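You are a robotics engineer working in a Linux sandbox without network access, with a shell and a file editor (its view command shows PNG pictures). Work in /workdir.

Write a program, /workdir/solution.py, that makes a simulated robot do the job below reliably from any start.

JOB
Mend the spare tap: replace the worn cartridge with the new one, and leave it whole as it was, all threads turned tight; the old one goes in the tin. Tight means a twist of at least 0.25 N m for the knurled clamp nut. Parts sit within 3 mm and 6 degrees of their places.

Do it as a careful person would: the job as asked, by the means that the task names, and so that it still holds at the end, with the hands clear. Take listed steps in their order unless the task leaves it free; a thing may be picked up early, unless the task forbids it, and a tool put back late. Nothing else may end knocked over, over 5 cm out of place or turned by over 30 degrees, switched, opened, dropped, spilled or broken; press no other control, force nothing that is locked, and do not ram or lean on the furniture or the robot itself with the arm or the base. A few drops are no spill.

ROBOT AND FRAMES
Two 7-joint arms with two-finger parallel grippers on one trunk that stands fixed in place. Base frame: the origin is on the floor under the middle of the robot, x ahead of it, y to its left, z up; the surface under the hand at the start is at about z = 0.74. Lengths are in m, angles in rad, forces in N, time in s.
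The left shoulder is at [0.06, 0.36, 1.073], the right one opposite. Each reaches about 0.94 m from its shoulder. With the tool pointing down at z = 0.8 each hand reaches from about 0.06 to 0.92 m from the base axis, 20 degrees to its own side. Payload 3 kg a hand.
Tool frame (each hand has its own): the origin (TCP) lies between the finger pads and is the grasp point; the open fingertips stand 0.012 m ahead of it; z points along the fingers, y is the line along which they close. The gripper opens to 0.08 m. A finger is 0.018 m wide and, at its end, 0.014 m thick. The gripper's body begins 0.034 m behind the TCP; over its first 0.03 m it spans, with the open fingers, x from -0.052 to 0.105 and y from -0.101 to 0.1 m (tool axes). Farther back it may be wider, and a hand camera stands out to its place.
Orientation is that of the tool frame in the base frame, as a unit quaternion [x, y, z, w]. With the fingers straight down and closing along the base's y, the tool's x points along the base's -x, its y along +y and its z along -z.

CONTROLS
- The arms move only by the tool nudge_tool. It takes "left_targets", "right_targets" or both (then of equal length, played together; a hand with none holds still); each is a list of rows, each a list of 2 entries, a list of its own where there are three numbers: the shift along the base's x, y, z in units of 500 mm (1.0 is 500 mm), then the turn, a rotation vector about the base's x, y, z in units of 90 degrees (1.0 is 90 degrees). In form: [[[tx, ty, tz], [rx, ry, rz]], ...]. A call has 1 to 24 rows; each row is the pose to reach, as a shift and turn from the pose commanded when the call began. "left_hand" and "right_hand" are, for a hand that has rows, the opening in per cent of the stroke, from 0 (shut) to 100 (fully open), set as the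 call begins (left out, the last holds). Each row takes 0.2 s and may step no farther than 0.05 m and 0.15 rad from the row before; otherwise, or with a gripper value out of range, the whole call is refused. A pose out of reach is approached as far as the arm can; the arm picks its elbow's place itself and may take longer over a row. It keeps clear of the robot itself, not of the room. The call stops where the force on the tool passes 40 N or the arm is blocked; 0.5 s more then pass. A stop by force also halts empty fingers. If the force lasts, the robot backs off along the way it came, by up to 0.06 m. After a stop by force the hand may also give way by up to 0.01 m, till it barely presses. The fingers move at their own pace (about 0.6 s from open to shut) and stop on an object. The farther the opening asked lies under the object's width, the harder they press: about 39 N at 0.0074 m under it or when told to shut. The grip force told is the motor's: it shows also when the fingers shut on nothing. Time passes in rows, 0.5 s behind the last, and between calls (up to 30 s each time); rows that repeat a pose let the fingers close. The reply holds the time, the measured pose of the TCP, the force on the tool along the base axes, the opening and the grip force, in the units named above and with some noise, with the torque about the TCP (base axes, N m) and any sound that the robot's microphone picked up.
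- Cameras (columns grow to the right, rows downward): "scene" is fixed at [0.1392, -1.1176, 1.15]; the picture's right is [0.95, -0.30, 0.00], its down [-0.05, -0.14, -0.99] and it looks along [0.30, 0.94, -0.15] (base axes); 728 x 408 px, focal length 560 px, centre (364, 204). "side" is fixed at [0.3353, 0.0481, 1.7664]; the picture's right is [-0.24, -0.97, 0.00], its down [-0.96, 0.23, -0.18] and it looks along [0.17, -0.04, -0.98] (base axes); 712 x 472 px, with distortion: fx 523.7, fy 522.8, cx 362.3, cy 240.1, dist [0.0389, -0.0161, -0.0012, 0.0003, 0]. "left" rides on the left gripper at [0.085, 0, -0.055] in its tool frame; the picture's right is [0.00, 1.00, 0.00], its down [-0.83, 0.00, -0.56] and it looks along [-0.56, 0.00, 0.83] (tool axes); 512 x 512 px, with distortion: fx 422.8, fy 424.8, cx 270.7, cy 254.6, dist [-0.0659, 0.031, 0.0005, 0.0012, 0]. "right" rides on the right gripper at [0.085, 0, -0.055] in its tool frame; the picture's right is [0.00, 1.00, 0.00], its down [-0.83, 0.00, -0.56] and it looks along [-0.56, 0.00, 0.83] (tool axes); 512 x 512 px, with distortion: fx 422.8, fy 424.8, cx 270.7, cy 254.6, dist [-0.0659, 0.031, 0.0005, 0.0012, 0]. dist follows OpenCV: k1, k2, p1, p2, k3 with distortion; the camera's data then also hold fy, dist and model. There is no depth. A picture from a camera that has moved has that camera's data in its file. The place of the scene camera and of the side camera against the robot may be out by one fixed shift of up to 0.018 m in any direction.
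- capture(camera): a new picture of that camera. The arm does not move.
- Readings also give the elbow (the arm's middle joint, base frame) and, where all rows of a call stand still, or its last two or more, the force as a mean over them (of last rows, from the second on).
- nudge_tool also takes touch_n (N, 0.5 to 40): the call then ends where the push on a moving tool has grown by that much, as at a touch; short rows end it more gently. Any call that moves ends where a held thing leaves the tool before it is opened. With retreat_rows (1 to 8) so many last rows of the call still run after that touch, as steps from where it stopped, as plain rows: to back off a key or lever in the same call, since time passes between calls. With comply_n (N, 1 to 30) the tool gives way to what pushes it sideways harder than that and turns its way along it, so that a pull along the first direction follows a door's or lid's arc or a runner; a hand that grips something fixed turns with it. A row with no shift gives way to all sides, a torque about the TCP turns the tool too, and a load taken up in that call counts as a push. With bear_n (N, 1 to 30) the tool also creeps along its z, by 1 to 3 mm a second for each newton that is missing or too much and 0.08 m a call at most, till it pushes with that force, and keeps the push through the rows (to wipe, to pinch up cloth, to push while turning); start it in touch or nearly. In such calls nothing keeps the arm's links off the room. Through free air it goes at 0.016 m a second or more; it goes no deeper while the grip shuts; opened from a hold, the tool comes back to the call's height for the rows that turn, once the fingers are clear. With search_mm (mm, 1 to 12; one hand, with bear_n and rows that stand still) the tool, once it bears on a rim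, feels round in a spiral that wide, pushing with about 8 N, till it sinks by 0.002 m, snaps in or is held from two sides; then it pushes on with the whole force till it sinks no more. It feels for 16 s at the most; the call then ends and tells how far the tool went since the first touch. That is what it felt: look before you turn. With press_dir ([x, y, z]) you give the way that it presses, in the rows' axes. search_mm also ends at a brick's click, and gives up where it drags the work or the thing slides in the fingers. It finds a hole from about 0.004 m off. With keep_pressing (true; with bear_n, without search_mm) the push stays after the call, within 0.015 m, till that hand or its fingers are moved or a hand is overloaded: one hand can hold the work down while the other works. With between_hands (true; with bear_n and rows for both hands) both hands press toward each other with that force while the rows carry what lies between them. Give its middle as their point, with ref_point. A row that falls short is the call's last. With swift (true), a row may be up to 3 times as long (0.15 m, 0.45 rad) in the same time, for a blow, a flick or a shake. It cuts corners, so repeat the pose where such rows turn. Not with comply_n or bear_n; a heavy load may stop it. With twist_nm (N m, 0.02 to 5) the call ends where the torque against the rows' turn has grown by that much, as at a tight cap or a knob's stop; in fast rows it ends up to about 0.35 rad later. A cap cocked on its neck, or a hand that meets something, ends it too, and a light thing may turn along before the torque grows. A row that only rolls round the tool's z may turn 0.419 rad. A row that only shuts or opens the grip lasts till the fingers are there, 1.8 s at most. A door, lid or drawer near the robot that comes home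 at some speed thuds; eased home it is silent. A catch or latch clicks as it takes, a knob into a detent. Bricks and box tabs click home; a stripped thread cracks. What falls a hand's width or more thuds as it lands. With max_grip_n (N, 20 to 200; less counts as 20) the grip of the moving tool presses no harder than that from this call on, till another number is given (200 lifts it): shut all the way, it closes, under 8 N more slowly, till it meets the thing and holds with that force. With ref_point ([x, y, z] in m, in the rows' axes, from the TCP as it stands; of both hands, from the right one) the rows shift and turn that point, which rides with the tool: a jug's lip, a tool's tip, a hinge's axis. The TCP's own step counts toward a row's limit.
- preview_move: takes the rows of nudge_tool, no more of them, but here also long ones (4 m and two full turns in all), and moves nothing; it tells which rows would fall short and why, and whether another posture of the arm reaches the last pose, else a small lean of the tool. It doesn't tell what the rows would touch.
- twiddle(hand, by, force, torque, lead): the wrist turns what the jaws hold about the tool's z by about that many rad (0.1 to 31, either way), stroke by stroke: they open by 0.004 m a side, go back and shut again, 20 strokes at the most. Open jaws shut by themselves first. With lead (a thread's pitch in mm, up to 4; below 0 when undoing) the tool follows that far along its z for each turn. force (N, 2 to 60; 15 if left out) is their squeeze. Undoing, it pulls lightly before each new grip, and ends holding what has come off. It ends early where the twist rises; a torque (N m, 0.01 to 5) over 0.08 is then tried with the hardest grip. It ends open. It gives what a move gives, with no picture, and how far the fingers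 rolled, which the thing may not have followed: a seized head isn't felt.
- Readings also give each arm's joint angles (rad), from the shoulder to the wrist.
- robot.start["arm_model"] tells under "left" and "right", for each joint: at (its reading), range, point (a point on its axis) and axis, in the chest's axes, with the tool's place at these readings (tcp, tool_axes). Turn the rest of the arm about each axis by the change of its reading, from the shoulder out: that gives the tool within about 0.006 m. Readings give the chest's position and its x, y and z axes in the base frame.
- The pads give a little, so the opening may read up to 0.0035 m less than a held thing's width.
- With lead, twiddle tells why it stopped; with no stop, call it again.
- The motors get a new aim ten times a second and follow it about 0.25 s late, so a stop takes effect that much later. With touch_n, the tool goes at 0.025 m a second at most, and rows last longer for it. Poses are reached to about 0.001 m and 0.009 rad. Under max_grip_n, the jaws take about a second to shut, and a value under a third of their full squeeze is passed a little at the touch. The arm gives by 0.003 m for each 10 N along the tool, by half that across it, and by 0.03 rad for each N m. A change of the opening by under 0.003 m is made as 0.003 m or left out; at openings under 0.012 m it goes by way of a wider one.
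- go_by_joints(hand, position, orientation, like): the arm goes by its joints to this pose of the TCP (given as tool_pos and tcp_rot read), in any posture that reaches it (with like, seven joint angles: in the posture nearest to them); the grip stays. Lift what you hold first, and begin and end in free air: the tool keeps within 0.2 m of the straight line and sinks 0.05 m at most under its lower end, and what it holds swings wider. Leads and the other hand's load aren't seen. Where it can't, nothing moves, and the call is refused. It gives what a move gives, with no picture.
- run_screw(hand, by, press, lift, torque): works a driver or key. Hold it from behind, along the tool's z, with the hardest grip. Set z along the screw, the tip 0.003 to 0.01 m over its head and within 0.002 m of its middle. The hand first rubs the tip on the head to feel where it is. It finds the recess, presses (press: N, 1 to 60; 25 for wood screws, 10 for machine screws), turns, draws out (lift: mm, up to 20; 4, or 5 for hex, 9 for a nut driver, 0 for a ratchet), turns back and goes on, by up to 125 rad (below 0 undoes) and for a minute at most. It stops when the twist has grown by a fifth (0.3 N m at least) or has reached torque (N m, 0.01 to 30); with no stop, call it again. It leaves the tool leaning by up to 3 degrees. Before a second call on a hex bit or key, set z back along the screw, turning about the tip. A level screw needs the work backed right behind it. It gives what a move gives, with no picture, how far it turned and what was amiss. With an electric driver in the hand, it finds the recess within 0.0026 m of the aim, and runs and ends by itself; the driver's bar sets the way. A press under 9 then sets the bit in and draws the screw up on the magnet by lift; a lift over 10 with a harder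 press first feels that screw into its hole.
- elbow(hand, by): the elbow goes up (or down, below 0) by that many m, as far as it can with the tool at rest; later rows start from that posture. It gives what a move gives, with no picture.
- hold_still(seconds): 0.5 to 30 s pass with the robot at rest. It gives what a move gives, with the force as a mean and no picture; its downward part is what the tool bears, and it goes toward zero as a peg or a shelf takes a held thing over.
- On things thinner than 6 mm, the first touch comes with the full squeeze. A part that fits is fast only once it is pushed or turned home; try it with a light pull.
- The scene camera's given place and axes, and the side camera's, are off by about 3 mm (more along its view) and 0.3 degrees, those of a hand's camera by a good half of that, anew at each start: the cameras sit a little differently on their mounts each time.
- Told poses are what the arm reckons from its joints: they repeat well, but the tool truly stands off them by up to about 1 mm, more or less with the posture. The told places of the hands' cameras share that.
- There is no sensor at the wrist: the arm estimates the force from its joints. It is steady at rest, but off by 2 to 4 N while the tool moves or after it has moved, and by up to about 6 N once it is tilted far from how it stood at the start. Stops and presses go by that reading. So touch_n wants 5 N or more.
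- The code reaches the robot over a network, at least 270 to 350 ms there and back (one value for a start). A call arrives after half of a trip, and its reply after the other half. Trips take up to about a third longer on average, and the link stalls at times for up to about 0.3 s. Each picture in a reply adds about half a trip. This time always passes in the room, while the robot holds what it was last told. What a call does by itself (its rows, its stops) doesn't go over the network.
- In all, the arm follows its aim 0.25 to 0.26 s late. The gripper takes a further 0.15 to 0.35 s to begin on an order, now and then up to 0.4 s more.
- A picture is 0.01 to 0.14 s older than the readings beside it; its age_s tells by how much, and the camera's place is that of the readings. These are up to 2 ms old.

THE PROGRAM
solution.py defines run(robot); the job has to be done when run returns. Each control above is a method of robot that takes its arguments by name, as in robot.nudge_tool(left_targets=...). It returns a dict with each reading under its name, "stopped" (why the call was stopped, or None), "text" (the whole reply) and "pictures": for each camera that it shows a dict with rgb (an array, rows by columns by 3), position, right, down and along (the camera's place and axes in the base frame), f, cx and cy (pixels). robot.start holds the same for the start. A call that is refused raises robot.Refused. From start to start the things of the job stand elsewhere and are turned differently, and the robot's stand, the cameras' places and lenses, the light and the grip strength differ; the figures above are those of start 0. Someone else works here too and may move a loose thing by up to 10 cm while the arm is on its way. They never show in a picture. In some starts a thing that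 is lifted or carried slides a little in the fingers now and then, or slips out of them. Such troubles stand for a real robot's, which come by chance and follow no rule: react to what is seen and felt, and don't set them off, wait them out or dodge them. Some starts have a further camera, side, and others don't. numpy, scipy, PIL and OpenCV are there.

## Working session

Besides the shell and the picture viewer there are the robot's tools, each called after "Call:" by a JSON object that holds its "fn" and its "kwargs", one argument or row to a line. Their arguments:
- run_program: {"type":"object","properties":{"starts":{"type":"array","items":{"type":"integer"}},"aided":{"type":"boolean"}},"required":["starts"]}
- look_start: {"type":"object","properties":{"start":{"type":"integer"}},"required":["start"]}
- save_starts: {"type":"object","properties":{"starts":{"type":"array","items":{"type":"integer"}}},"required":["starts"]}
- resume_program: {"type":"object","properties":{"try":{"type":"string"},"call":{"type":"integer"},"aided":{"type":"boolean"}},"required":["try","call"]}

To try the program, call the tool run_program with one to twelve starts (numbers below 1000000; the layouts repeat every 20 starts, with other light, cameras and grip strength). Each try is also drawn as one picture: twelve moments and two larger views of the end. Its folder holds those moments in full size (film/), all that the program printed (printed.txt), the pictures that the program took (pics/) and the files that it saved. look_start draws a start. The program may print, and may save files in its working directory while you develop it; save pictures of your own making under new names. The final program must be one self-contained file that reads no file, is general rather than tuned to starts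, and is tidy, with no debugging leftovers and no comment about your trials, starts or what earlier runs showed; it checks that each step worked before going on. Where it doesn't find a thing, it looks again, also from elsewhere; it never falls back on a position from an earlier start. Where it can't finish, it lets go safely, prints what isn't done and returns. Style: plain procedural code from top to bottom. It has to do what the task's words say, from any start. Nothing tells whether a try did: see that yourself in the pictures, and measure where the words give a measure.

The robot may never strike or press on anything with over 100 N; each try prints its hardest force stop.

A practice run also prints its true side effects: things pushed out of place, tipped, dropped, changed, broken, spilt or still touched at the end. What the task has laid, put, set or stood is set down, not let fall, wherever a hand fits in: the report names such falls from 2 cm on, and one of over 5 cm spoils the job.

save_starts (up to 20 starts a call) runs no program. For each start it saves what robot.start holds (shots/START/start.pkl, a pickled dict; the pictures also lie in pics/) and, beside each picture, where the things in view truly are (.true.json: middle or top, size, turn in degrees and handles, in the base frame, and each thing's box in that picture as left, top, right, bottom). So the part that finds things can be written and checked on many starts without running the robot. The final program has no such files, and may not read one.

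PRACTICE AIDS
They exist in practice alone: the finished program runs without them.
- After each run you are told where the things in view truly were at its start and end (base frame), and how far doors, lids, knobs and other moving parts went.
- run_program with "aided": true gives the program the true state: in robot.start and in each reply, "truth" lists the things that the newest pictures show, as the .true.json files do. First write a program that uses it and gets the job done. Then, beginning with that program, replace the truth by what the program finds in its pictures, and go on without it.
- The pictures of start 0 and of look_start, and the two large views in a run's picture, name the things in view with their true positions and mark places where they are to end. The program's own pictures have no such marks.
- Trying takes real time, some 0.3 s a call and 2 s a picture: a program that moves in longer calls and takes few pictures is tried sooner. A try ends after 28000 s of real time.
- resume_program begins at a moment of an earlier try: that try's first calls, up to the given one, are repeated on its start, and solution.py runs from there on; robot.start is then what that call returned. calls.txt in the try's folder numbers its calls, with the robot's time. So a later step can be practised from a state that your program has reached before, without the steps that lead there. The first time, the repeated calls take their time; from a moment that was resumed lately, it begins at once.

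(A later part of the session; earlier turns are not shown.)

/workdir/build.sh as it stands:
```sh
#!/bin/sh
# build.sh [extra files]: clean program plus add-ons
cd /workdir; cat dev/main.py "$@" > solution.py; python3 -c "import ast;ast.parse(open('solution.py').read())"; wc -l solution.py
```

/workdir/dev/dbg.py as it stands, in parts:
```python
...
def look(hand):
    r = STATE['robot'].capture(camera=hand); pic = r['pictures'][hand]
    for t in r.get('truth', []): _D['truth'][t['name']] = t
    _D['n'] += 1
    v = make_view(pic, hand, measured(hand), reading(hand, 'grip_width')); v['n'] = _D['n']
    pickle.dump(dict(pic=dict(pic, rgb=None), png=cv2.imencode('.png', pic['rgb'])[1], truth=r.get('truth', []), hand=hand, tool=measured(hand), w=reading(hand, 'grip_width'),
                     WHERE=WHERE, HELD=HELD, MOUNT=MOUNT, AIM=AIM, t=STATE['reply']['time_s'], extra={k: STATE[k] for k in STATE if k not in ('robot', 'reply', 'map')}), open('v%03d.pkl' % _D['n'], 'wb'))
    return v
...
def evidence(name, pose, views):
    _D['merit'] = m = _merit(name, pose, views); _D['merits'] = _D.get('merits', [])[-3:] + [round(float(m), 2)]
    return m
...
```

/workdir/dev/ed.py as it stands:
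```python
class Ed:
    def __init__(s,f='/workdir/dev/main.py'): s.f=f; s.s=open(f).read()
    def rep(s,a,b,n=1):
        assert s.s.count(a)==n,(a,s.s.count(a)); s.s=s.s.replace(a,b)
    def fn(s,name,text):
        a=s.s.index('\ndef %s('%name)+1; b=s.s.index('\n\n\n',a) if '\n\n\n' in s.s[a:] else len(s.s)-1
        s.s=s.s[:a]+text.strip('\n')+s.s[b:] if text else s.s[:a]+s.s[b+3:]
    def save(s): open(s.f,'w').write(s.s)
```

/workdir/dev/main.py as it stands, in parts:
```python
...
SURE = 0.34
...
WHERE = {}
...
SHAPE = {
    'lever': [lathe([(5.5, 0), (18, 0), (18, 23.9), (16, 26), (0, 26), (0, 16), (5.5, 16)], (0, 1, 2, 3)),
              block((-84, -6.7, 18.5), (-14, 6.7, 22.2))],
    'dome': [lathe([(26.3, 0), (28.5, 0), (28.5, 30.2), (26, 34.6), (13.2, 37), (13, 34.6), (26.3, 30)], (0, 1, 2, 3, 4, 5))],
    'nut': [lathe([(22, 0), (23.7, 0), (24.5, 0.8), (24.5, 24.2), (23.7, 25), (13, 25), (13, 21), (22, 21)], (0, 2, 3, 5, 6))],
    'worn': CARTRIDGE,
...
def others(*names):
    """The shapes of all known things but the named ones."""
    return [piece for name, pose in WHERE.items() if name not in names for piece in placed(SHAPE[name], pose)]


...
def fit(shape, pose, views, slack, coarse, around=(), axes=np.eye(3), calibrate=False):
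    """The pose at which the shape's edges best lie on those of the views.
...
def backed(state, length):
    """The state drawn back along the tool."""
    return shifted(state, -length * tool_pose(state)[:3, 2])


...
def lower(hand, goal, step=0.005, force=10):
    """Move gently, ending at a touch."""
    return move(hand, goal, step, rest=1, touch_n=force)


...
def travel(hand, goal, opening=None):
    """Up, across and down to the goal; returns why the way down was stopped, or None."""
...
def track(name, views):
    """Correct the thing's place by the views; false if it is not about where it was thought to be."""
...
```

```bash
cd /workdir && python3 - <<'E'
import sys; sys.path.insert(0,'dev')
from ed import Ed
e=Ed()
e.rep('''def track(name, views):
    """Correct''','''def track(name, views, enough=SURE):
    """Correct''')
e.rep('''    pose = fit(SHAPE[name], WHERE[name], views, slack, 0.003, others(name))
    if evidence(name, pose, views) < SURE:
        return False
    WHERE[name] = pose''','''    pose = fit(SHAPE[name], WHERE[name], views, slack, 0.003, others(name))
    if evidence(name, pose, views) < enough:
        return False
    WHERE[name] = pose''')
e.rep('''        missed = travel(hand, backed(goal, 0.026 - back), opening) or not track(name, [look(hand)])
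''','''        enough = 0.7 * SURE if tried else SURE
        missed = travel(hand, backed(goal, 0.026 - back), opening) or not track(name, [look(hand)], enough)
''')
e.rep('''            missed = lower(hand, exact) or not track(name, [look(hand)])
''','''            missed = lower(hand, exact) or not track(name, [look(hand)], enough)
''')
e.save()
E
./build.sh dev/dbg.py
```

```text
1576 solution.py
```

Call:
{"fn": "run_program", "kwargs": {
  "starts": [88,89,90,91,92,93,94,95,96,97,98,99],
  "aided": true
}}

```text
start 88: the program ran to its end; ended at 763 s after 434 calls; force stops 0; side effects: none; picture: runs/041_start88/film.png
truly, at the start (base frame, m): new cartridge middle [0.564, 0.115, 0.776], turned -42.0 degrees; dome cover middle [0.483, 0.05, 0.842], turned -90.0 degrees; spare tap lever middle [0.45, 0.05, 0.876], turned -90.0 degrees; scrap tray top [0.429, 0.219, 0.744], turned -115.0 degrees; swivel spout middle [0.431, 0.332, 0.825], turned -90.0 degrees; filter housing middle [0.573, 0.34, 0.798], turned -90.0 degrees; filter housing middle [0.573, 0.43, 0.798], turned -90.0 degrees; filter housing middle [0.573, 0.52, 0.798], turned -90.0 degrees; spout holder middle [0.448, 0.332, 0.751], turned -90.0 degrees
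truly, at the end (base frame, m): new cartridge middle [0.483, 0.05, 0.841], turned -42.0 degrees; dome cover middle [0.483, 0.05, 0.842], turned -90.0 degrees; spare tap lever middle [0.45, 0.05, 0.876], turned -90.0 degrees; worn cartridge middle [0.428, 0.219, 0.78], turned 17.0 degrees; scrap tray top [0.429, 0.219, 0.744], turned -115.0 degrees; swivel spout middle [0.431, 0.332, 0.825], turned -90.0 degrees; centring ring middle [0.333, 0.422, 0.746], turned -90.0 degrees; centring ring middle [0.333, 0.344, 0.746], turned -90.0 degrees; filter housing middle [0.573, 0.43, 0.798], turned -90.0 degrees; centring ring middle [0.333, 0.5, 0.746], turned -90.0 degrees; filter housing middle [0.573, 0.34, 0.798], turned -90.0 degrees; spout holder middle [0.448, 0.332, 0.751], turned -90.0 degrees; filter housing middle [0.573, 0.52, 0.798], turned -90.0 degrees; filter base middle [0.453, 0.56, 0.763], turned -90.0 degrees; brown pizza box left lid wing middle [0.528, -0.39, 0.741], turned to 0.0 degrees (shut 90.0, open 0.0); tin middle [0.429, 0.219, 0.753], turned -115.0 degrees
truly, parts that move: brown pizza box left lid wing turns from 90 (shut) to 0 (open) degrees: 0 at the start, 0 to 0 on the way, 0 at the end; brown pizza box lid flap turns from 90 (shut) to 0 (open) degrees: 0 at the start, 0 to 0 on the way, 0 at the end; brown pizza box left back ear turns from 90 (shut) to 0 (open) degrees: 0 at the start, 0 to 0 on the way, 0 at the end; brown pizza box lid turns from 90 (shut) to 0 (open) degrees: 0 at the start, 0 to 0 on the way, 0 at the end; brown pizza box left side turns from 90 (shut) to 0 (open) degrees: 0 at the start, 0 to 0 on the way, 0 at the end; brown pizza box back wall turns from 90 (shut) to 0 (open) degrees: -0 at the start, -0 to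 -0 on the way, -0 at the end; brown pizza box right lid wing turns from 90 (shut) to 0 (open) degrees: 0 at the start, 0 to 0 on the way, 0 at the end; brown pizza box right back ear turns from 90 (shut) to 0 (open) degrees: 0 at the start, 0 to 0 on the way, 0 at the end
The worn cartridge slipped from the fingers.
The tap is mended, and the worn cartridge is in the tin.

start 89: the program ran to its end; ended at 741 s after 431 calls; force stops 0; side effects: none; picture: runs/041_start89/film.png
truly, at the start (base frame, m): new cartridge middle [0.508, 0.205, 0.776], turned 115.0 degrees; dome cover middle [0.483, 0.05, 0.842], turned -90.0 degrees; spare tap lever middle [0.45, 0.05, 0.876], turned -90.0 degrees; scrap tray top [0.548, -0.085, 0.744], turned -90.0 degrees; filter housing middle [0.573, 0.34, 0.798], turned -90.0 degrees; swivel spout middle [0.43, 0.332, 0.825], turned -90.0 degrees; filter housing middle [0.573, 0.43, 0.798], turned -90.0 degrees; filter housing middle [0.573, 0.52, 0.798], turned -90.0 degrees; spout holder middle [0.448, 0.332, 0.751], turned -90.0 degrees; leaflet middle [0.776, 0.058, 0.873], turned -97.0 degrees; leaflet middle [0.766, 0.56, 0.873], turned -90.0 degrees; centring ring middle [0.333, 0.344, 0.746], turned -90.0 degrees; centring ring middle [0.333, 0.422, 0.746], turned -90.0 degrees; filter base middle [0.453, 0.56, 0.763], turned -90.0 degrees; brown pizza box lid flap middle [0.635, -0.281, 0.741], turned to 0.0 degrees (shut 90.0, open 0.0); tin middle [0.548, -0.085, 0.753], turned -90.0 degrees
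truly, at the end (base frame, m): new cartridge middle [0.483, 0.05, 0.841], turned 115.0 degrees; dome cover middle [0.483, 0.05, 0.842], turned -90.0 degrees; spare tap lever middle [0.45, 0.05, 0.876], turned -90.0 degrees; worn cartridge middle [0.55, -0.085, 0.78], turned -92.0 degrees; scrap tray top [0.548, -0.085, 0.744], turned -90.0 degrees; swivel spout middle [0.43, 0.332, 0.825], turned -90.0 degrees; centring ring middle [0.333, 0.422, 0.746], turned -90.0 degrees; centring ring middle [0.333, 0.344, 0.746], turned -90.0 degrees; filter housing middle [0.573, 0.43, 0.798], turned -90.0 degrees; centring ring middle [0.333, 0.5, 0.746], turned -90.0 degrees; filter housing middle [0.573, 0.34, 0.798], turned -90.0 degrees; spout holder middle [0.448, 0.332, 0.751], turned -90.0 degrees; filter housing middle [0.573, 0.52, 0.798], turned -90.0 degrees; filter base middle [0.453, 0.56, 0.763], turned -90.0 degrees; brown pizza box left lid wing middle [0.528, -0.39, 0.741], turned to 0.0 degrees (shut 90.0, open 0.0); brown pizza box left back ear middle [0.519, -0.51, 0.741], turned to 0.0 degrees (shut 90.0, open 0.0)
truly, parts that move: brown pizza box lid flap turns from 90 (shut) to 0 (open) degrees: 0 at the start, 0 to 0 on the way, 0 at the end; brown pizza box left lid wing turns from 90 (shut) to 0 (open) degrees: 0 at the start, 0 to 0 on the way, 0 at the end; brown pizza box left back ear turns from 90 (shut) to 0 (open) degrees: 0 at the start, 0 to 0 on the way, 0 at the end; brown pizza box lid turns from 90 (shut) to 0 (open) degrees: 0 at the start, 0 to 0 on the way, 0 at the end; brown pizza box left side turns from 90 (shut) to 0 (open) degrees: 0 at the start, 0 to 0 on the way, 0 at the end; brown pizza box back wall turns from 90 (shut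) to 0 (open) degrees: -0 at the start, -0 to -0 on the way, -0 at the end; brown pizza box right lid wing turns from 90 (shut) to 0 (open) degrees: 0 at the start, 0 to 0 on the way, 0 at the end
The tap is mended, and the worn cartridge is in the tin.

start 90: the program ran to its end; ended at 671 s after 363 calls; force stops 0; side effects: none; picture: runs/041_start90/film.png
truly, at the start (base frame, m): new cartridge middle [0.495, 0.173, 0.776], turned 71.0 degrees; dome cover middle [0.483, 0.0, 0.842], turned -90.0 degrees; spare tap lever middle [0.45, 0.0, 0.876], turned -90.0 degrees; scrap tray top [0.548, -0.135, 0.744], turned -90.0 degrees; swivel spout middle [0.431, 0.282, 0.825], turned -90.0 degrees; filter housing middle [0.573, 0.29, 0.798], turned -90.0 degrees; filter housing middle [0.573, 0.38, 0.798], turned -90.0 degrees; tin middle [0.548, -0.135, 0.753], turned -90.0 degrees; spout holder middle [0.448, 0.282, 0.751], turned -90.0 degrees; filter housing middle [0.573, 0.47, 0.798], turned -90.0 degrees; centring ring middle [0.333, 0.294, 0.746], turned -90.0 degrees; brown pizza box lid flap middle [0.635, -0.331, 0.741], turned to 0.0 degrees (shut 90.0, open 0.0); leaflet middle [0.759, 0.016, 0.873], turned -82.0 degrees; brown pizza box left lid wing middle [0.528, -0.44, 0.741], turned to 0.0 degrees (shut 90.0, open 0.0); centring ring middle [0.333, 0.372, 0.746], turned -90.0 degrees
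truly, at the end (base frame, m): new cartridge middle [0.483, 0.0, 0.841], turned 70.0 degrees; knurled clamp nut middle [0.483, 0.0, 0.839], turned -49.0 degrees; dome cover middle [0.483, 0.0, 0.842], turned -90.0 degrees; spare tap lever middle [0.45, 0.0, 0.876], turned -91.0 degrees; worn cartridge middle [0.547, -0.135, 0.78], turned -15.0 degrees; scrap tray top [0.548, -0.135, 0.744], turned -90.0 degrees; swivel spout middle [0.431, 0.282, 0.825], turned -90.0 degrees; centring ring middle [0.333, 0.372, 0.746], turned -90.0 degrees; centring ring middle [0.333, 0.45, 0.746], turned -90.0 degrees; filter housing middle [0.573, 0.38, 0.798], turned -90.0 degrees; centring ring middle [0.333, 0.294, 0.746], turned -90.0 degrees; filter housing middle [0.573, 0.47, 0.798], turned -90.0 degrees; filter base middle [0.453, 0.51, 0.763], turned -90.0 degrees; filter housing middle [0.573, 0.29, 0.798], turned -90.0 degrees; spout holder middle [0.448, 0.282, 0.751], turned -90.0 degrees; housing seal middle [0.333, 0.551, 0.743], turned -90.0 degrees
truly, parts that move: brown pizza box lid flap turns from 90 (shut) to 0 (open) degrees: 0 at the start, 0 to 0 on the way, 0 at the end; brown pizza box left lid wing turns from 90 (shut) to 0 (open) degrees: 0 at the start, 0 to 0 on the way, 0 at the end; brown pizza box lid turns from 90 (shut) to 0 (open) degrees: 0 at the start, 0 to 0 on the way, 0 at the end; brown pizza box left back ear turns from 90 (shut) to 0 (open) degrees: 0 at the start, 0 to 0 on the way, 0 at the end
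The tap is mended, and the worn cartridge is in the tin.

start 91: the program ran to its end; ended at 677 s after 387 calls; force stops 0; side effects: none; picture: runs/041_start91/film.png
truly, at the start (base frame, m): new cartridge middle [0.423, 0.196, 0.776], turned 10.0 degrees; dome cover middle [0.483, 0.1, 0.842], turned -90.0 degrees; spare tap lever middle [0.45, 0.1, 0.876], turned -90.0 degrees; scrap tray top [0.548, -0.035, 0.744], turned -90.0 degrees; swivel spout middle [0.43, 0.382, 0.825], turned -90.0 degrees; filter housing middle [0.573, 0.39, 0.798], turned -90.0 degrees; brown pizza box lid flap middle [0.635, -0.231, 0.741], turned to 0.0 degrees (shut 90.0, open 0.0); tin middle [0.548, -0.035, 0.753], turned -90.0 degrees; filter housing middle [0.573, 0.48, 0.798], turned -90.0 degrees; brown pizza box lid middle [0.635, -0.343, 0.741], turned to 0.0 degrees (shut 90.0, open 0.0); brown pizza box right lid wing middle [0.742, -0.34, 0.741], turned to 0.0 degrees (shut 90.0, open 0.0); brown pizza box left lid wing middle [0.528, -0.34, 0.741], turned to 0.0 degrees (shut 90.0, open 0.0); spout holder middle [0.448, 0.382, 0.751], turned -90.0 degrees; leaflet middle [0.789, 0.134, 0.873], turned -102.0 degrees; filter housing middle [0.573, 0.57, 0.798], turned -90.0 degrees
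truly, at the end (base frame, m): new cartridge middle [0.483, 0.1, 0.841], turned 10.0 degrees; dome cover middle [0.483, 0.1, 0.842], turned -89.0 degrees; spare tap lever middle [0.45, 0.1, 0.876], turned -90.0 degrees; worn cartridge middle [0.547, -0.035, 0.78], turned -83.0 degrees; scrap tray top [0.548, -0.035, 0.744], turned -90.0 degrees; swivel spout middle [0.43, 0.382, 0.825], turned -90.0 degrees; centring ring middle [0.333, 0.394, 0.746], turned -90.0 degrees; centring ring middle [0.333, 0.472, 0.746], turned -90.0 degrees; filter housing middle [0.573, 0.39, 0.798], turned -90.0 degrees; spout holder middle [0.448, 0.382, 0.751], turned -90.0 degrees; filter housing middle [0.573, 0.48, 0.798], turned -90.0 degrees; centring ring middle [0.333, 0.55, 0.746], turned -90.0 degrees; brown pizza box left back ear middle [0.519, -0.46, 0.741], turned to 0.0 degrees (shut 90.0, open 0.0); brown pizza box left lid wing middle [0.528, -0.34, 0.741], turned to 0.0 degrees (shut 90.0, open 0.0); filter housing middle [0.573, 0.57, 0.798], turned -90.0 degrees; filter base middle [0.453, 0.61, 0.763], turned -90.0 degrees
truly, parts that move: brown pizza box lid flap turns from 90 (shut) to 0 (open) degrees: 0 at the start, 0 to 0 on the way, 0 at the end; brown pizza box lid turns from 90 (shut) to 0 (open) degrees: 0 at the start, 0 to 0 on the way, 0 at the end; brown pizza box right lid wing turns from 90 (shut) to 0 (open) degrees: 0 at the start, 0 to 0 on the way, 0 at the end; brown pizza box left lid wing turns from 90 (shut) to 0 (open) degrees: 0 at the start, 0 to 0 on the way, 0 at the end; brown pizza box left back ear turns from 90 (shut) to 0 (open) degrees: 0 at the start, 0 to 0 on the way, 0 at the end; brown pizza box left side turns from 90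 (shut) to 0 (open) degrees: 0 at the start, 0 to 0 on the way, 0 at the end; brown pizza box back wall turns from 90 (shut) to 0 (open) degrees: -0 at the start, -0 to -0 on the way, -0 at the end
The tap is mended, and the worn cartridge is in the tin.

start 92: the program ran to its end; ended at 757 s after 429 calls; force stops 0; side effects: none; picture: runs/041_start92/film.png
truly, at the start (base frame, m): new cartridge middle [0.554, 0.099, 0.776], turned -168.0 degrees; dome cover middle [0.583, 0.0, 0.842], turned -90.0 degrees; spare tap lever middle [0.55, 0.0, 0.876], turned -90.0 degrees; scrap tray top [0.648, -0.135, 0.744], turned -90.0 degrees; swivel spout middle [0.53, 0.282, 0.825], turned -90.0 degrees; filter housing middle [0.673, 0.29, 0.798], turned -90.0 degrees; tin middle [0.648, -0.135, 0.753], turned -90.0 degrees; filter housing middle [0.673, 0.38, 0.798], turned -90.0 degrees; spout holder middle [0.548, 0.282, 0.751], turned -90.0 degrees; centring ring middle [0.433, 0.294, 0.746], turned -90.0 degrees; centring ring middle [0.433, 0.372, 0.746], turned -90.0 degrees; filter housing middle [0.673, 0.47, 0.798], turned -90.0 degrees; brown pizza box lid flap middle [0.735, -0.331, 0.741], turned to 0.0 degrees (shut 90.0, open 0.0); centring ring middle [0.433, 0.45, 0.746], turned -90.0 degrees
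truly, at the end (base frame, m): new cartridge middle [0.583, 0.0, 0.841], turned -168.0 degrees; dome cover middle [0.583, 0.0, 0.842], turned -90.0 degrees; spare tap lever middle [0.55, 0.0, 0.876], turned -89.0 degrees; worn cartridge middle [0.648, -0.136, 0.78], turned -100.0 degrees; scrap tray top [0.648, -0.135, 0.744], turned -90.0 degrees; centring ring middle [0.433, 0.372, 0.746], turned -90.0 degrees; centring ring middle [0.433, 0.45, 0.746], turned -90.0 degrees; centring ring middle [0.433, 0.294, 0.746], turned -90.0 degrees; housing seal middle [0.433, 0.551, 0.743], turned -90.0 degrees; spout holder middle [0.548, 0.282, 0.751], turned -90.0 degrees; housing seal middle [0.433, 0.638, 0.743], turned -90.0 degrees; filter housing middle [0.673, 0.29, 0.798], turned -90.0 degrees; brown pizza box left lid wing middle [0.629, -0.44, 0.741], turned to 0.0 degrees (shut 90.0, open 0.0)
truly, parts that move: brown pizza box lid flap turns from 90 (shut) to 0 (open) degrees: 0 at the start, 0 to 0 on the way, 0 at the end; brown pizza box left lid wing turns from 90 (shut) to 0 (open) degrees: 0 at the start, 0 to 0 on the way, 0 at the end; brown pizza box lid turns from 90 (shut) to 0 (open) degrees: 0 at the start, 0 to 0 on the way, 0 at the end; brown pizza box right lid wing turns from 90 (shut) to 0 (open) degrees: 0 at the start, 0 to 0 on the way, 0 at the end
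The tap is mended, and the worn cartridge is in the tin.

start 93: the program ran to its end; ended at 811 s after 483 calls; force stops 0; side effects: none; picture: runs/041_start93/film.png
truly, at the start (base frame, m): new cartridge middle [0.589, 0.13, 0.776], turned -166.0 degrees; dome cover middle [0.483, 0.1, 0.842], turned -90.0 degrees; spare tap lever middle [0.45, 0.1, 0.876], turned -90.0 degrees; scrap tray top [0.548, -0.035, 0.744], turned -90.0 degrees; swivel spout middle [0.43, 0.382, 0.825], turned -90.0 degrees; filter housing middle [0.573, 0.39, 0.798], turned -90.0 degrees; filter housing middle [0.573, 0.48, 0.798], turned -90.0 degrees; spout holder middle [0.448, 0.382, 0.751], turned -90.0 degrees; tin middle [0.548, -0.035, 0.753], turned -90.0 degrees; brown pizza box lid flap middle [0.635, -0.231, 0.741], turned to 0.0 degrees (shut 90.0, open 0.0); leaflet middle [0.759, 0.095, 0.873], turned -96.0 degrees; centring ring middle [0.333, 0.394, 0.746], turned -90.0 degrees; brown pizza box left lid wing middle [0.528, -0.34, 0.741], turned to 0.0 degrees (shut 90.0, open 0.0); filter housing middle [0.573, 0.57, 0.798], turned -90.0 degrees; brown pizza box lid middle [0.635, -0.343, 0.741], turned to 0.0 degrees (shut 90.0, open 0.0)
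truly, at the end (base frame, m): new cartridge middle [0.483, 0.1, 0.841], turned -166.0 degrees; dome cover middle [0.483, 0.1, 0.842], turned -109.0 degrees; spare tap lever middle [0.45, 0.1, 0.876], turned -89.0 degrees; worn cartridge middle [0.549, -0.035, 0.78], turned -78.0 degrees; scrap tray top [0.548, -0.035, 0.744], turned -90.0 degrees; swivel spout middle [0.43, 0.382, 0.825], turned -90.0 degrees; centring ring middle [0.333, 0.394, 0.746], turned -90.0 degrees; spout holder middle [0.448, 0.382, 0.751], turned -90.0 degrees; filter housing middle [0.573, 0.39, 0.798], turned -90.0 degrees; filter housing middle [0.573, 0.48, 0.798], turned -90.0 degrees; brown pizza box left back ear middle [0.519, -0.46, 0.741], turned to 0.0 degrees (shut 90.0, open 0.0); brown pizza box left lid wing middle [0.528, -0.34, 0.741], turned to 0.0 degrees (shut 90.0, open 0.0); filter housing middle [0.573, 0.57, 0.798], turned -90.0 degrees; filter base middle [0.453, 0.61, 0.763], turned -90.0 degrees; brown pizza box left side middle [0.519, -0.581, 0.741], turned to 0.0 degrees (shut 90.0, open 0.0); brown pizza box lid middle [0.635, -0.343, 0.741], turned to 0.0 degrees (shut 90.0, open 0.0)
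truly, parts that move: brown pizza box lid flap turns from 90 (shut) to 0 (open) degrees: 0 at the start, 0 to 0 on the way, 0 at the end; brown pizza box left lid wing turns from 90 (shut) to 0 (open) degrees: 0 at the start, 0 to 0 on the way, 0 at the end; brown pizza box lid turns from 90 (shut) to 0 (open) degrees: 0 at the start, 0 to 0 on the way, 0 at the end; brown pizza box left back ear turns from 90 (shut) to 0 (open) degrees: 0 at the start, 0 to 0 on the way, 0 at the end; brown pizza box left side turns from 90 (shut) to 0 (open) degrees: 0 at the start, 0 to 0 on the way, 0 at the end; brown pizza box back wall turns from 90 (shut) to 0 (open) degrees: -0 at the start, -0 to -0 on the way, -0 at the end; brown pizza box right lid wing turns from 90 (shut) to 0 (open) degrees: 0 at the start, 0 to 0 on the way, 0 at the end
The tap is mended, and the worn cartridge is in the tin.

start 94: the program ran to its end; ended at 758 s after 465 calls; force stops 0; side effects: none; picture: runs/041_start94/film.png
truly, at the start (base frame, m): new cartridge middle [0.705, -0.058, 0.776], turned -121.0 degrees; dome cover middle [0.583, -0.1, 0.842], turned -90.0 degrees; spare tap lever middle [0.55, -0.1, 0.876], turned -90.0 degrees; scrap tray top [0.479, -0.124, 0.744], turned -89.0 degrees; swivel spout middle [0.53, 0.182, 0.825], turned -90.0 degrees; filter housing middle [0.673, 0.19, 0.798], turned -90.0 degrees; filter housing middle [0.673, 0.28, 0.798], turned -90.0 degrees; filter housing middle [0.673, 0.37, 0.798], turned -90.0 degrees; spout holder middle [0.548, 0.182, 0.751], turned -90.0 degrees; centring ring middle [0.433, 0.194, 0.746], turned -90.0 degrees; tin middle [0.479, -0.124, 0.753], turned -89.0 degrees; centring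 ring middle [0.433, 0.272, 0.746], turned -90.0 degrees; filter base middle [0.553, 0.41, 0.763], turned -90.0 degrees; centring ring middle [0.433, 0.35, 0.746], turned -90.0 degrees; brown pizza box lid flap middle [0.735, -0.431, 0.741], turned to 0.0 degrees (shut 90.0, open 0.0)
truly, at the end (base frame, m): new cartridge middle [0.583, -0.1, 0.841], turned -121.0 degrees; knurled clamp nut middle [0.583, -0.1, 0.839], turned -108.0 degrees; dome cover middle [0.583, -0.1, 0.842], turned -90.0 degrees; spare tap lever middle [0.55, -0.1, 0.876], turned -90.0 degrees; worn cartridge middle [0.481, -0.124, 0.78], turned -101.0 degrees; scrap tray top [0.479, -0.124, 0.744], turned -89.0 degrees; centring ring middle [0.433, 0.35, 0.746], turned -90.0 degrees; housing seal middle [0.433, 0.451, 0.743], turned -90.0 degrees; centring ring middle [0.433, 0.272, 0.746], turned -90.0 degrees; housing seal middle [0.433, 0.538, 0.743], turned -90.0 degrees; filter base middle [0.553, 0.41, 0.763], turned -90.0 degrees; swivel spout middle [0.53, 0.182, 0.825], turned -90.0 degrees; centring ring middle [0.433, 0.194, 0.746], turned -90.0 degrees; housing seal middle [0.433, 0.625, 0.743], turned -90.0 degrees; filter housing middle [0.673, 0.37, 0.798], turned -90.0 degrees; filter housing middle [0.673, 0.28, 0.798], turned -90.0 degrees
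truly, parts that move: brown pizza box lid flap turns from 90 (shut) to 0 (open) degrees: 0 at the start, 0 to 0 on the way, 0 at the end; brown pizza box left lid wing turns from 90 (shut) to 0 (open) degrees: 0 at the start, 0 to 0 on the way, 0 at the end; brown pizza box lid turns from 90 (shut) to 0 (open) degrees: 0 at the start, 0 to 0 on the way, 0 at the end; brown pizza box right lid wing turns from 90 (shut) to 0 (open) degrees: 0 at the start, 0 to 0 on the way, 0 at the end
The tap is mended, and the worn cartridge is in the tin.

start 95: the program ran to its end; ended at 755 s after 422 calls; force stops 0; side effects: none; picture: runs/041_start95/film.png
truly, at the start (base frame, m): new cartridge middle [0.53, -0.001, 0.776], turned -33.0 degrees; dome cover middle [0.583, -0.1, 0.842], turned -90.0 degrees; spare tap lever middle [0.55, -0.1, 0.876], turned -90.0 degrees; scrap tray top [0.648, -0.235, 0.744], turned -90.0 degrees; swivel spout middle [0.531, 0.182, 0.825], turned -90.0 degrees; filter housing middle [0.673, 0.19, 0.798], turned -90.0 degrees; filter housing middle [0.673, 0.28, 0.798], turned -90.0 degrees; spout holder middle [0.548, 0.182, 0.751], turned -90.0 degrees; leaflet middle [0.827, -0.032, 0.873], turned -91.0 degrees; centring ring middle [0.433, 0.194, 0.746], turned -90.0 degrees; filter housing middle [0.673, 0.37, 0.798], turned -90.0 degrees; centring ring middle [0.433, 0.272, 0.746], turned -90.0 degrees; tin middle [0.648, -0.235, 0.753], turned -90.0 degrees; brown pizza box left lid wing middle [0.628, -0.54, 0.741], turned to 0.0 degrees (shut 90.0, open 0.0)
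truly, at the end (base frame, m): new cartridge middle [0.583, -0.1, 0.841], turned -33.0 degrees; dome cover middle [0.583, -0.1, 0.842], turned -146.0 degrees; spare tap lever middle [0.55, -0.1, 0.876], turned -90.0 degrees; worn cartridge middle [0.649, -0.233, 0.78], turned -91.0 degrees; scrap tray top [0.648, -0.235, 0.744], turned -90.0 degrees; centring ring middle [0.433, 0.35, 0.746], turned -90.0 degrees; housing seal middle [0.433, 0.451, 0.743], turned -90.0 degrees; centring ring middle [0.433, 0.272, 0.746], turned -90.0 degrees; housing seal middle [0.433, 0.538, 0.743], turned -90.0 degrees; filter base middle [0.553, 0.41, 0.763], turned -90.0 degrees; swivel spout middle [0.531, 0.182, 0.825], turned -90.0 degrees; centring ring middle [0.433, 0.194, 0.746], turned -90.0 degrees; housing seal middle [0.433, 0.625, 0.743], turned -90.0 degrees; filter housing middle [0.673, 0.37, 0.798], turned -90.0 degrees; filter housing middle [0.673, 0.28, 0.798], turned -90.0 degrees; carbon cartridge middle [0.673, 0.487, 0.795], turned -90.0 degrees
truly, parts that move: brown pizza box left lid wing turns from 90 (shut) to 0 (open) degrees: 0 at the start, 0 to 0 on the way, 0 at the end; brown pizza box lid flap turns from 90 (shut) to 0 (open) degrees: 0 at the start, 0 to 0 on the way, 0 at the end; brown pizza box lid turns from 90 (shut) to 0 (open) degrees: 0 at the start, 0 to 0 on the way, 0 at the end; brown pizza box right lid wing turns from 90 (shut) to 0 (open) degrees: 0 at the start, 0 to 0 on the way, 0 at the end
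The tap is mended, and the worn cartridge is in the tin.

start 96: the program ran to its end; ended at 720 s after 416 calls; force stops 0; side effects: none; picture: runs/041_start96/film.png
truly, at the start (base frame, m): new cartridge middle [0.53, 0.227, 0.776], turned -164.0 degrees; dome cover middle [0.483, 0.05, 0.842], turned -90.0 degrees; spare tap lever middle [0.45, 0.05, 0.876], turned -90.0 degrees; scrap tray top [0.548, -0.085, 0.744], turned -90.0 degrees; filter housing middle [0.573, 0.34, 0.798], turned -90.0 degrees; swivel spout middle [0.43, 0.332, 0.825], turned -90.0 degrees; filter housing middle [0.573, 0.43, 0.798], turned -90.0 degrees; filter housing middle [0.573, 0.52, 0.798], turned -90.0 degrees; spout holder middle [0.448, 0.332, 0.751], turned -90.0 degrees; leaflet middle [0.747, 0.106, 0.873], turned -87.0 degrees; leaflet middle [0.766, 0.56, 0.873], turned -90.0 degrees; centring ring middle [0.333, 0.344, 0.746], turned -90.0 degrees; tin middle [0.548, -0.085, 0.753], turned -90.0 degrees; filter base middle [0.453, 0.56, 0.763], turned -90.0 degrees; centring ring middle [0.333, 0.422, 0.746], turned -90.0 degrees; carbon cartridge middle [0.573, 0.637, 0.795], turned -90.0 degrees
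truly, at the end (base frame, m): new cartridge middle [0.483, 0.05, 0.841], turned -167.0 degrees; dome cover middle [0.483, 0.05, 0.842], turned -90.0 degrees; spare tap lever middle [0.45, 0.05, 0.876], turned -89.0 degrees; worn cartridge middle [0.548, -0.086, 0.78], turned -117.0 degrees; scrap tray top [0.548, -0.085, 0.744], turned -90.0 degrees; swivel spout middle [0.43, 0.332, 0.825], turned -90.0 degrees; centring ring middle [0.333, 0.422, 0.746], turned -90.0 degrees; centring ring middle [0.333, 0.344, 0.746], turned -90.0 degrees; filter housing middle [0.573, 0.43, 0.798], turned -90.0 degrees; centring ring middle [0.333, 0.5, 0.746], turned -90.0 degrees; filter housing middle [0.573, 0.34, 0.798], turned -90.0 degrees; spout holder middle [0.448, 0.332, 0.751], turned -90.0 degrees; filter housing middle [0.573, 0.52, 0.798], turned -90.0 degrees; filter base middle [0.453, 0.56, 0.763], turned -90.0 degrees; brown pizza box left lid wing middle [0.528, -0.39, 0.741], turned to 0.0 degrees (shut 90.0, open 0.0); brown pizza box left back ear middle [0.519, -0.51, 0.741], turned to 0.0 degrees (shut 90.0, open 0.0)
truly, parts that move: brown pizza box lid flap turns from 90 (shut) to 0 (open) degrees: 0 at the start, 0 to 0 on the way, 0 at the end; brown pizza box left lid wing turns from 90 (shut) to 0 (open) degrees: 0 at the start, 0 to 0 on the way, 0 at the end; brown pizza box lid turns from 90 (shut) to 0 (open) degrees: 0 at the start, 0 to 0 on the way, 0 at the end; brown pizza box left side turns from 90 (shut) to 0 (open) degrees: 0 at the start, 0 to 0 on the way, 0 at the end; brown pizza box back wall turns from 90 (shut) to 0 (open) degrees: -0 at the start, -0 to -0 on the way, -0 at the end; brown pizza box left back ear turns from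 90 (shut) to 0 (open) degrees: 0 at the start, 0 to 0 on the way, 0 at the end; brown pizza box right lid wing turns from 90 (shut) to 0 (open) degrees: 0 at the start, 0 to 0 on the way, 0 at the end
The tap is mended, and the worn cartridge is in the tin.

start 97: the program ran to its end; ended at 761 s after 462 calls; force stops 0; side effects: none; picture: runs/041_start97/film.png
truly, at the start (base frame, m): new cartridge middle [0.536, 0.112, 0.776], turned -82.0 degrees; dome cover middle [0.483, 0.0, 0.842], turned -90.0 degrees; spare tap lever middle [0.45, 0.0, 0.876], turned -90.0 degrees; scrap tray top [0.548, -0.135, 0.744], turned -90.0 degrees; swivel spout middle [0.43, 0.282, 0.825], turned -90.0 degrees; filter housing middle [0.573, 0.29, 0.798], turned -90.0 degrees; brown pizza box lid flap middle [0.635, -0.331, 0.741], turned to 0.0 degrees (shut 90.0, open 0.0); filter housing middle [0.573, 0.38, 0.798], turned -90.0 degrees; tin middle [0.548, -0.135, 0.753], turned -90.0 degrees; leaflet middle [0.793, 0.013, 0.873], turned -91.0 degrees; spout holder middle [0.448, 0.282, 0.751], turned -90.0 degrees; filter housing middle [0.573, 0.47, 0.798], turned -90.0 degrees; brown pizza box lid middle [0.635, -0.443, 0.741], turned to 0.0 degrees (shut 90.0, open 0.0); brown pizza box right lid wing middle [0.742, -0.44, 0.741], turned to 0.0 degrees (shut 90.0, open 0.0); brown pizza box left lid wing middle [0.529, -0.44, 0.741], turned to 0.0 degrees (shut 90.0, open 0.0); centring ring middle [0.333, 0.294, 0.746], turned -90.0 degrees
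truly, at the end (base frame, m): new cartridge middle [0.483, 0.0, 0.841], turned -82.0 degrees; knurled clamp nut middle [0.483, 0.0, 0.839], turned -152.0 degrees; dome cover middle [0.483, 0.0, 0.842], turned -90.0 degrees; spare tap lever middle [0.45, 0.0, 0.876], turned -91.0 degrees; worn cartridge middle [0.547, -0.134, 0.78], turned -104.0 degrees; scrap tray top [0.548, -0.135, 0.744], turned -90.0 degrees; swivel spout middle [0.43, 0.282, 0.825], turned -90.0 degrees; centring ring middle [0.333, 0.372, 0.746], turned -90.0 degrees; centring ring middle [0.333, 0.45, 0.746], turned -90.0 degrees; filter housing middle [0.573, 0.38, 0.798], turned -90.0 degrees; centring ring middle [0.333, 0.294, 0.746], turned -90.0 degrees; filter base middle [0.453, 0.51, 0.763], turned -90.0 degrees; filter housing middle [0.573, 0.29, 0.798], turned -90.0 degrees; spout holder middle [0.448, 0.282, 0.751], turned -90.0 degrees; brown pizza box left lid wing middle [0.529, -0.44, 0.741], turned to 0.0 degrees (shut 90.0, open 0.0); carbon cartridge middle [0.573, 0.587, 0.795], turned -90.0 degrees
truly, parts that move: brown pizza box lid flap turns from 90 (shut) to 0 (open) degrees: 0 at the start, 0 to 0 on the way, 0 at the end; brown pizza box lid turns from 90 (shut) to 0 (open) degrees: 0 at the start, 0 to 0 on the way, 0 at the end; brown pizza box right lid wing turns from 90 (shut) to 0 (open) degrees: 0 at the start, 0 to 0 on the way, 0 at the end; brown pizza box left lid wing turns from 90 (shut) to 0 (open) degrees: 0 at the start, 0 to 0 on the way, 0 at the end; brown pizza box left back ear turns from 90 (shut) to 0 (open) degrees: 0 at the start, 0 to 0 on the way, 0 at the end
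The tap is mended, and the worn cartridge is in the tin.

start 98: the program ran to its end; ended at 856 s after 490 calls; force stops 1, the hardest at 40 N; side effects: none; picture: runs/041_start98/film.png
truly, at the start (base frame, m): new cartridge middle [0.641, 0.289, 0.776], turned 159.0 degrees; dome cover middle [0.583, 0.1, 0.842], turned -90.0 degrees; spare tap lever middle [0.55, 0.1, 0.876], turned -90.0 degrees; scrap tray top [0.503, 0.242, 0.744], turned -135.0 degrees; swivel spout middle [0.531, 0.382, 0.825], turned -90.0 degrees; leaflet middle [0.839, 0.125, 0.873], turned -81.0 degrees; centring ring middle [0.433, 0.394, 0.746], turned -90.0 degrees; filter housing middle [0.673, 0.39, 0.798], turned -90.0 degrees; centring ring middle [0.433, 0.472, 0.746], turned -90.0 degrees; brown pizza box lid flap middle [0.735, -0.231, 0.741], turned to 0.0 degrees (shut 90.0, open 0.0); spout holder middle [0.548, 0.382, 0.751], turned -90.0 degrees; filter housing middle [0.673, 0.48, 0.798], turned -90.0 degrees
truly, at the end (base frame, m): new cartridge middle [0.583, 0.1, 0.841], turned 38.0 degrees; dome cover middle [0.583, 0.1, 0.842], turned -90.0 degrees; spare tap lever middle [0.55, 0.1, 0.876], turned -90.0 degrees; worn cartridge middle [0.503, 0.242, 0.78], turned -104.0 degrees; scrap tray top [0.503, 0.242, 0.744], turned -135.0 degrees; swivel spout middle [0.531, 0.382, 0.825], turned -90.0 degrees; centring ring middle [0.433, 0.394, 0.746], turned -90.0 degrees; centring ring middle [0.433, 0.472, 0.746], turned -90.0 degrees; centring ring middle [0.433, 0.55, 0.746], turned -90.0 degrees; spout holder middle [0.548, 0.382, 0.751], turned -90.0 degrees; tin middle [0.503, 0.242, 0.753], turned -135.0 degrees; filter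 housing middle [0.673, 0.39, 0.798], turned -90.0 degrees; filter housing middle [0.673, 0.48, 0.798], turned -90.0 degrees; housing seal middle [0.433, 0.651, 0.743], turned -90.0 degrees; brown pizza box left back ear middle [0.619, -0.46, 0.741], turned to 0.0 degrees (shut 90.0, open 0.0); filter base middle [0.553, 0.61, 0.763], turned -90.0 degrees
truly, parts that move: brown pizza box lid flap turns from 90 (shut) to 0 (open) degrees: 0 at the start, 0 to 0 on the way, 0 at the end; brown pizza box left back ear turns from 90 (shut) to 0 (open) degrees: 0 at the start, 0 to 0 on the way, 0 at the end; brown pizza box left lid wing turns from 90 (shut) to 0 (open) degrees: 0 at the start, 0 to 0 on the way, 0 at the end; brown pizza box lid turns from 90 (shut) to 0 (open) degrees: 0 at the start, 0 to 0 on the way, 0 at the end; brown pizza box right lid wing turns from 90 (shut) to 0 (open) degrees: 0 at the start, 0 to 0 on the way, 0 at the end
The new cartridge slipped from the fingers.
The tap is mended, and the worn cartridge is in the tin.

start 99: the program ran to its end; ended at 681 s after 392 calls; force stops 0; side effects: none; picture: runs/041_start99/film.png
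truly, at the start (base frame, m): new cartridge middle [0.55, 0.168, 0.776], turned 146.0 degrees; dome cover middle [0.483, 0.0, 0.842], turned -90.0 degrees; spare tap lever middle [0.45, 0.0, 0.876], turned -90.0 degrees; scrap tray top [0.548, -0.135, 0.744], turned -90.0 degrees; filter housing middle [0.573, 0.29, 0.798], turned -90.0 degrees; swivel spout middle [0.43, 0.282, 0.825], turned -90.0 degrees; filter housing middle [0.573, 0.38, 0.798], turned -90.0 degrees; brown pizza box lid flap middle [0.635, -0.331, 0.741], turned to 0.0 degrees (shut 90.0, open 0.0); filter housing middle [0.573, 0.47, 0.798], turned -90.0 degrees; spout holder middle [0.448, 0.282, 0.751], turned -90.0 degrees; brown pizza box lid middle [0.635, -0.443, 0.741], turned to 0.0 degrees (shut 90.0, open 0.0); brown pizza box left lid wing middle [0.529, -0.44, 0.741], turned to 0.0 degrees (shut 90.0, open 0.0); brown pizza box right lid wing middle [0.742, -0.44, 0.741], turned to 0.0 degrees (shut 90.0, open 0.0); tin middle [0.548, -0.135, 0.753], turned -90.0 degrees; leaflet middle [0.778, 0.009, 0.873], turned -104.0 degrees; leaflet middle [0.767, 0.51, 0.873], turned -90.0 degrees
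truly, at the end (base frame, m): new cartridge middle [0.483, 0.0, 0.841], turned 146.0 degrees; dome cover middle [0.483, 0.0, 0.842], turned -90.0 degrees; spare tap lever middle [0.45, 0.0, 0.876], turned -90.0 degrees; worn cartridge middle [0.549, -0.135, 0.78], turned -72.0 degrees; scrap tray top [0.548, -0.135, 0.744], turned -90.0 degrees; swivel spout middle [0.43, 0.282, 0.825], turned -90.0 degrees; centring ring middle [0.333, 0.372, 0.746], turned -90.0 degrees; centring ring middle [0.333, 0.294, 0.746], turned -90.0 degrees; filter base middle [0.453, 0.51, 0.763], turned -90.0 degrees; filter housing middle [0.573, 0.29, 0.798], turned -90.0 degrees; spout holder middle [0.448, 0.282, 0.751], turned -90.0 degrees; brown pizza box left lid wing middle [0.529, -0.44, 0.741], turned to 0.0 degrees (shut 90.0, open 0.0); brown pizza box left back ear middle [0.519, -0.56, 0.741], turned to 0.0 degrees (shut 90.0, open 0.0); brown pizza box lid middle [0.635, -0.443, 0.741], turned to 0.0 degrees (shut 90.0, open 0.0); brown pizza box lid flap middle [0.635, -0.331, 0.741], turned to 0.0 degrees (shut 90.0, open 0.0)
truly, parts that move: brown pizza box lid flap turns from 90 (shut) to 0 (open) degrees: 0 at the start, 0 to 0 on the way, 0 at the end; brown pizza box lid turns from 90 (shut) to 0 (open) degrees: 0 at the start, 0 to 0 on the way, 0 at the end; brown pizza box left lid wing turns from 90 (shut) to 0 (open) degrees: 0 at the start, 0 to 0 on the way, 0 at the end; brown pizza box right lid wing turns from 90 (shut) to 0 (open) degrees: 0 at the start, 0 to 0 on the way, 0 at the end; brown pizza box back wall turns from 90 (shut) to 0 (open) degrees: -0 at the start, -0 to -0 on the way, -0 at the end; brown pizza box left back ear turns from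 90 (shut) to 0 (open) degrees: 0 at the start, 0 to 0 on the way, 0 at the end
The tap is mended, and the worn cartridge is in the tin.
```

```bash
cd /workdir; for d in runs/041_start*; do echo "$(basename $d) s$(grep -c '> screw_on' $d/log.txt) p$(grep -c '> pinch_to' $d/log.txt): $(grep -E 'cartridge_offset \[v[0-9]+, ' $d/log.txt | sed -E 's/.*off (\[[^]]*\]).*/\1/; s/ +/ /g' | tr '\n' ' ')"; done; grep -B6 -A3 'passed its limit' runs/041_start98/log.txt | sed -E 's/ +/ /g' | cut -c1-220; ./build.sh; cp dev/main.py dev/main_042.py; grep -nE 'open\(|pickle|truth|import os|time\.' solution.py; python3 -m pyflakes solution.py 2>/dev/null | head
```

```text
041_start88 s1 p1: [-0.17 0.32] [0.01 0.01] [ 0.03 -0. ] 
041_start89 s1 p1: [-0.28 0.17] [0.2 0.14] [0.2 0.12] 
041_start90 s1 p0: [ 0.11 -0.18] [ 0.11 -0.21] 
041_start91 s1 p1: [ 0.46 -0.12] [-0.13 0.07] [-0.12 0.07] 
041_start92 s1 p1: [0.53 0.22] [-0.01 0.04] [ 0.08 -0.01] 
041_start93 s1 p2: [0.48 0.5 ] [-0.25 0.01] [-0.19 0.1 ] [-0.26 0.04] 
041_start94 s1 p2: [0.46 0.54] [0.22 0.27] [-0.1 0.07] [-0.23 0.05] 
041_start95 s1 p1: [ 0.04 -0.28] [-0.02 -0.08] [-0.05 0.01] 
041_start96 s1 p1: [0.25 0.56] [-0.15 -0.18] [-0.22 -0.21] 
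041_start97 s1 p2: [0.41 0.63] [-0.36 -0.06] [0.12 0.09] [0.12 0.18] 
041_start98 s1 p2: [ 0.07 -0.3 ] [ 0.16 -0.63] [ 0.04 -0.09] [-0.01 -0. ] 
041_start99 s1 p1: [-0.16 -0.37] [0.02 0.22] [-0.04 -0.04] 
 mv l [ 0.5827 0.0991 0.8447 0. 0. -1.7203] e [ 0.1 0.3 -0.1] [0. 0.2 2.7] F [1.4, 3.9, -1.9] Tz 0.96 w 0.049 j7 -0.922
 mv l [ 0.5827 0.0991 0.8447 0. 0. -1.7203] e [-0.2 -0.6 0.5] [0.1 0.1 0.7] F [0.7, 2.3, -0.4] Tz -0.34 w 0.0648 j7 -0.951
 mv l [ 0.5827 0.0991 0.8447 0. 0. -1.7203] e [-0.1 -0.5 0.5] [0.1 0.1 0.7] F [0.7, 2.3, -0.4] Tz -0.33 w 0.0608 j7 -0.951
 mv l [ 0.5827 0.0991 0.8447 0. 0. -1.4753] e [-0.2 -0.3 0.1] [-0. 0.2 1. ] F [-0.5, 3.1, -0.7] Tz -0.19 w 0.0608 j7 -0.731
 mv l [ 0.5827 0.0991 0.8447 0. 0. -1.4753] e [ 0.5 -0.4 0.3] [-0.1 0.1 0.6] F [-1.7, 3.5, 3.2] Tz -0.48 w 0.049 j7 -0.737
 mv l [ 0.5827 0.0991 0.8447 0. 0. -1.5103] e [ 0.5 -0.3 0.3] [-0.1 0.1 2.1] F [-1.2, 1.9, -0.1] Tz 0.72 w 0.049 j7 -0.747
 mv l [ 0.5831 0.0986 0.845 -0.0015 0.0042 -1.51 ] e [0. 0. 0.] [0. 0. 0.] F [-0.9, 2.5, -0.2] Tz 0.07 w 0.049 j7 -0.78 !! stopped in row 1 (left hand): the force on the tool passed its limit at 40 N (the readings are fr
 mv l [ 0.5831 0.0986 0.845 -0.0015 0.0042 -1.545 ] e [0. 0. 0.] [ 0. -0.2 1.4] F [1.4, 2.0, -1.4] Tz 0.61 w 0.049 j7 -0.791
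 mv l [ 0.5831 0.0986 0.845 -0.0015 0.0042 -1.58 ] e [-0.1 -0.4 0. ] [ 0.1 -0.1 0.8] F [1.8, -0.6, -1.4] Tz 0.16 w 0.0486 j7 -0.827
 mv l [ 0.5831 0.0986 0.845 -0.0015 0.0042 -1.615 ] e [-0.2 -0.7 -0.2] [ 0.1 -0.1 1.2] F [1.1, -0.2, -2.0] Tz 0.49 w 0.0482 j7 -0.852
1511 solution.py
```

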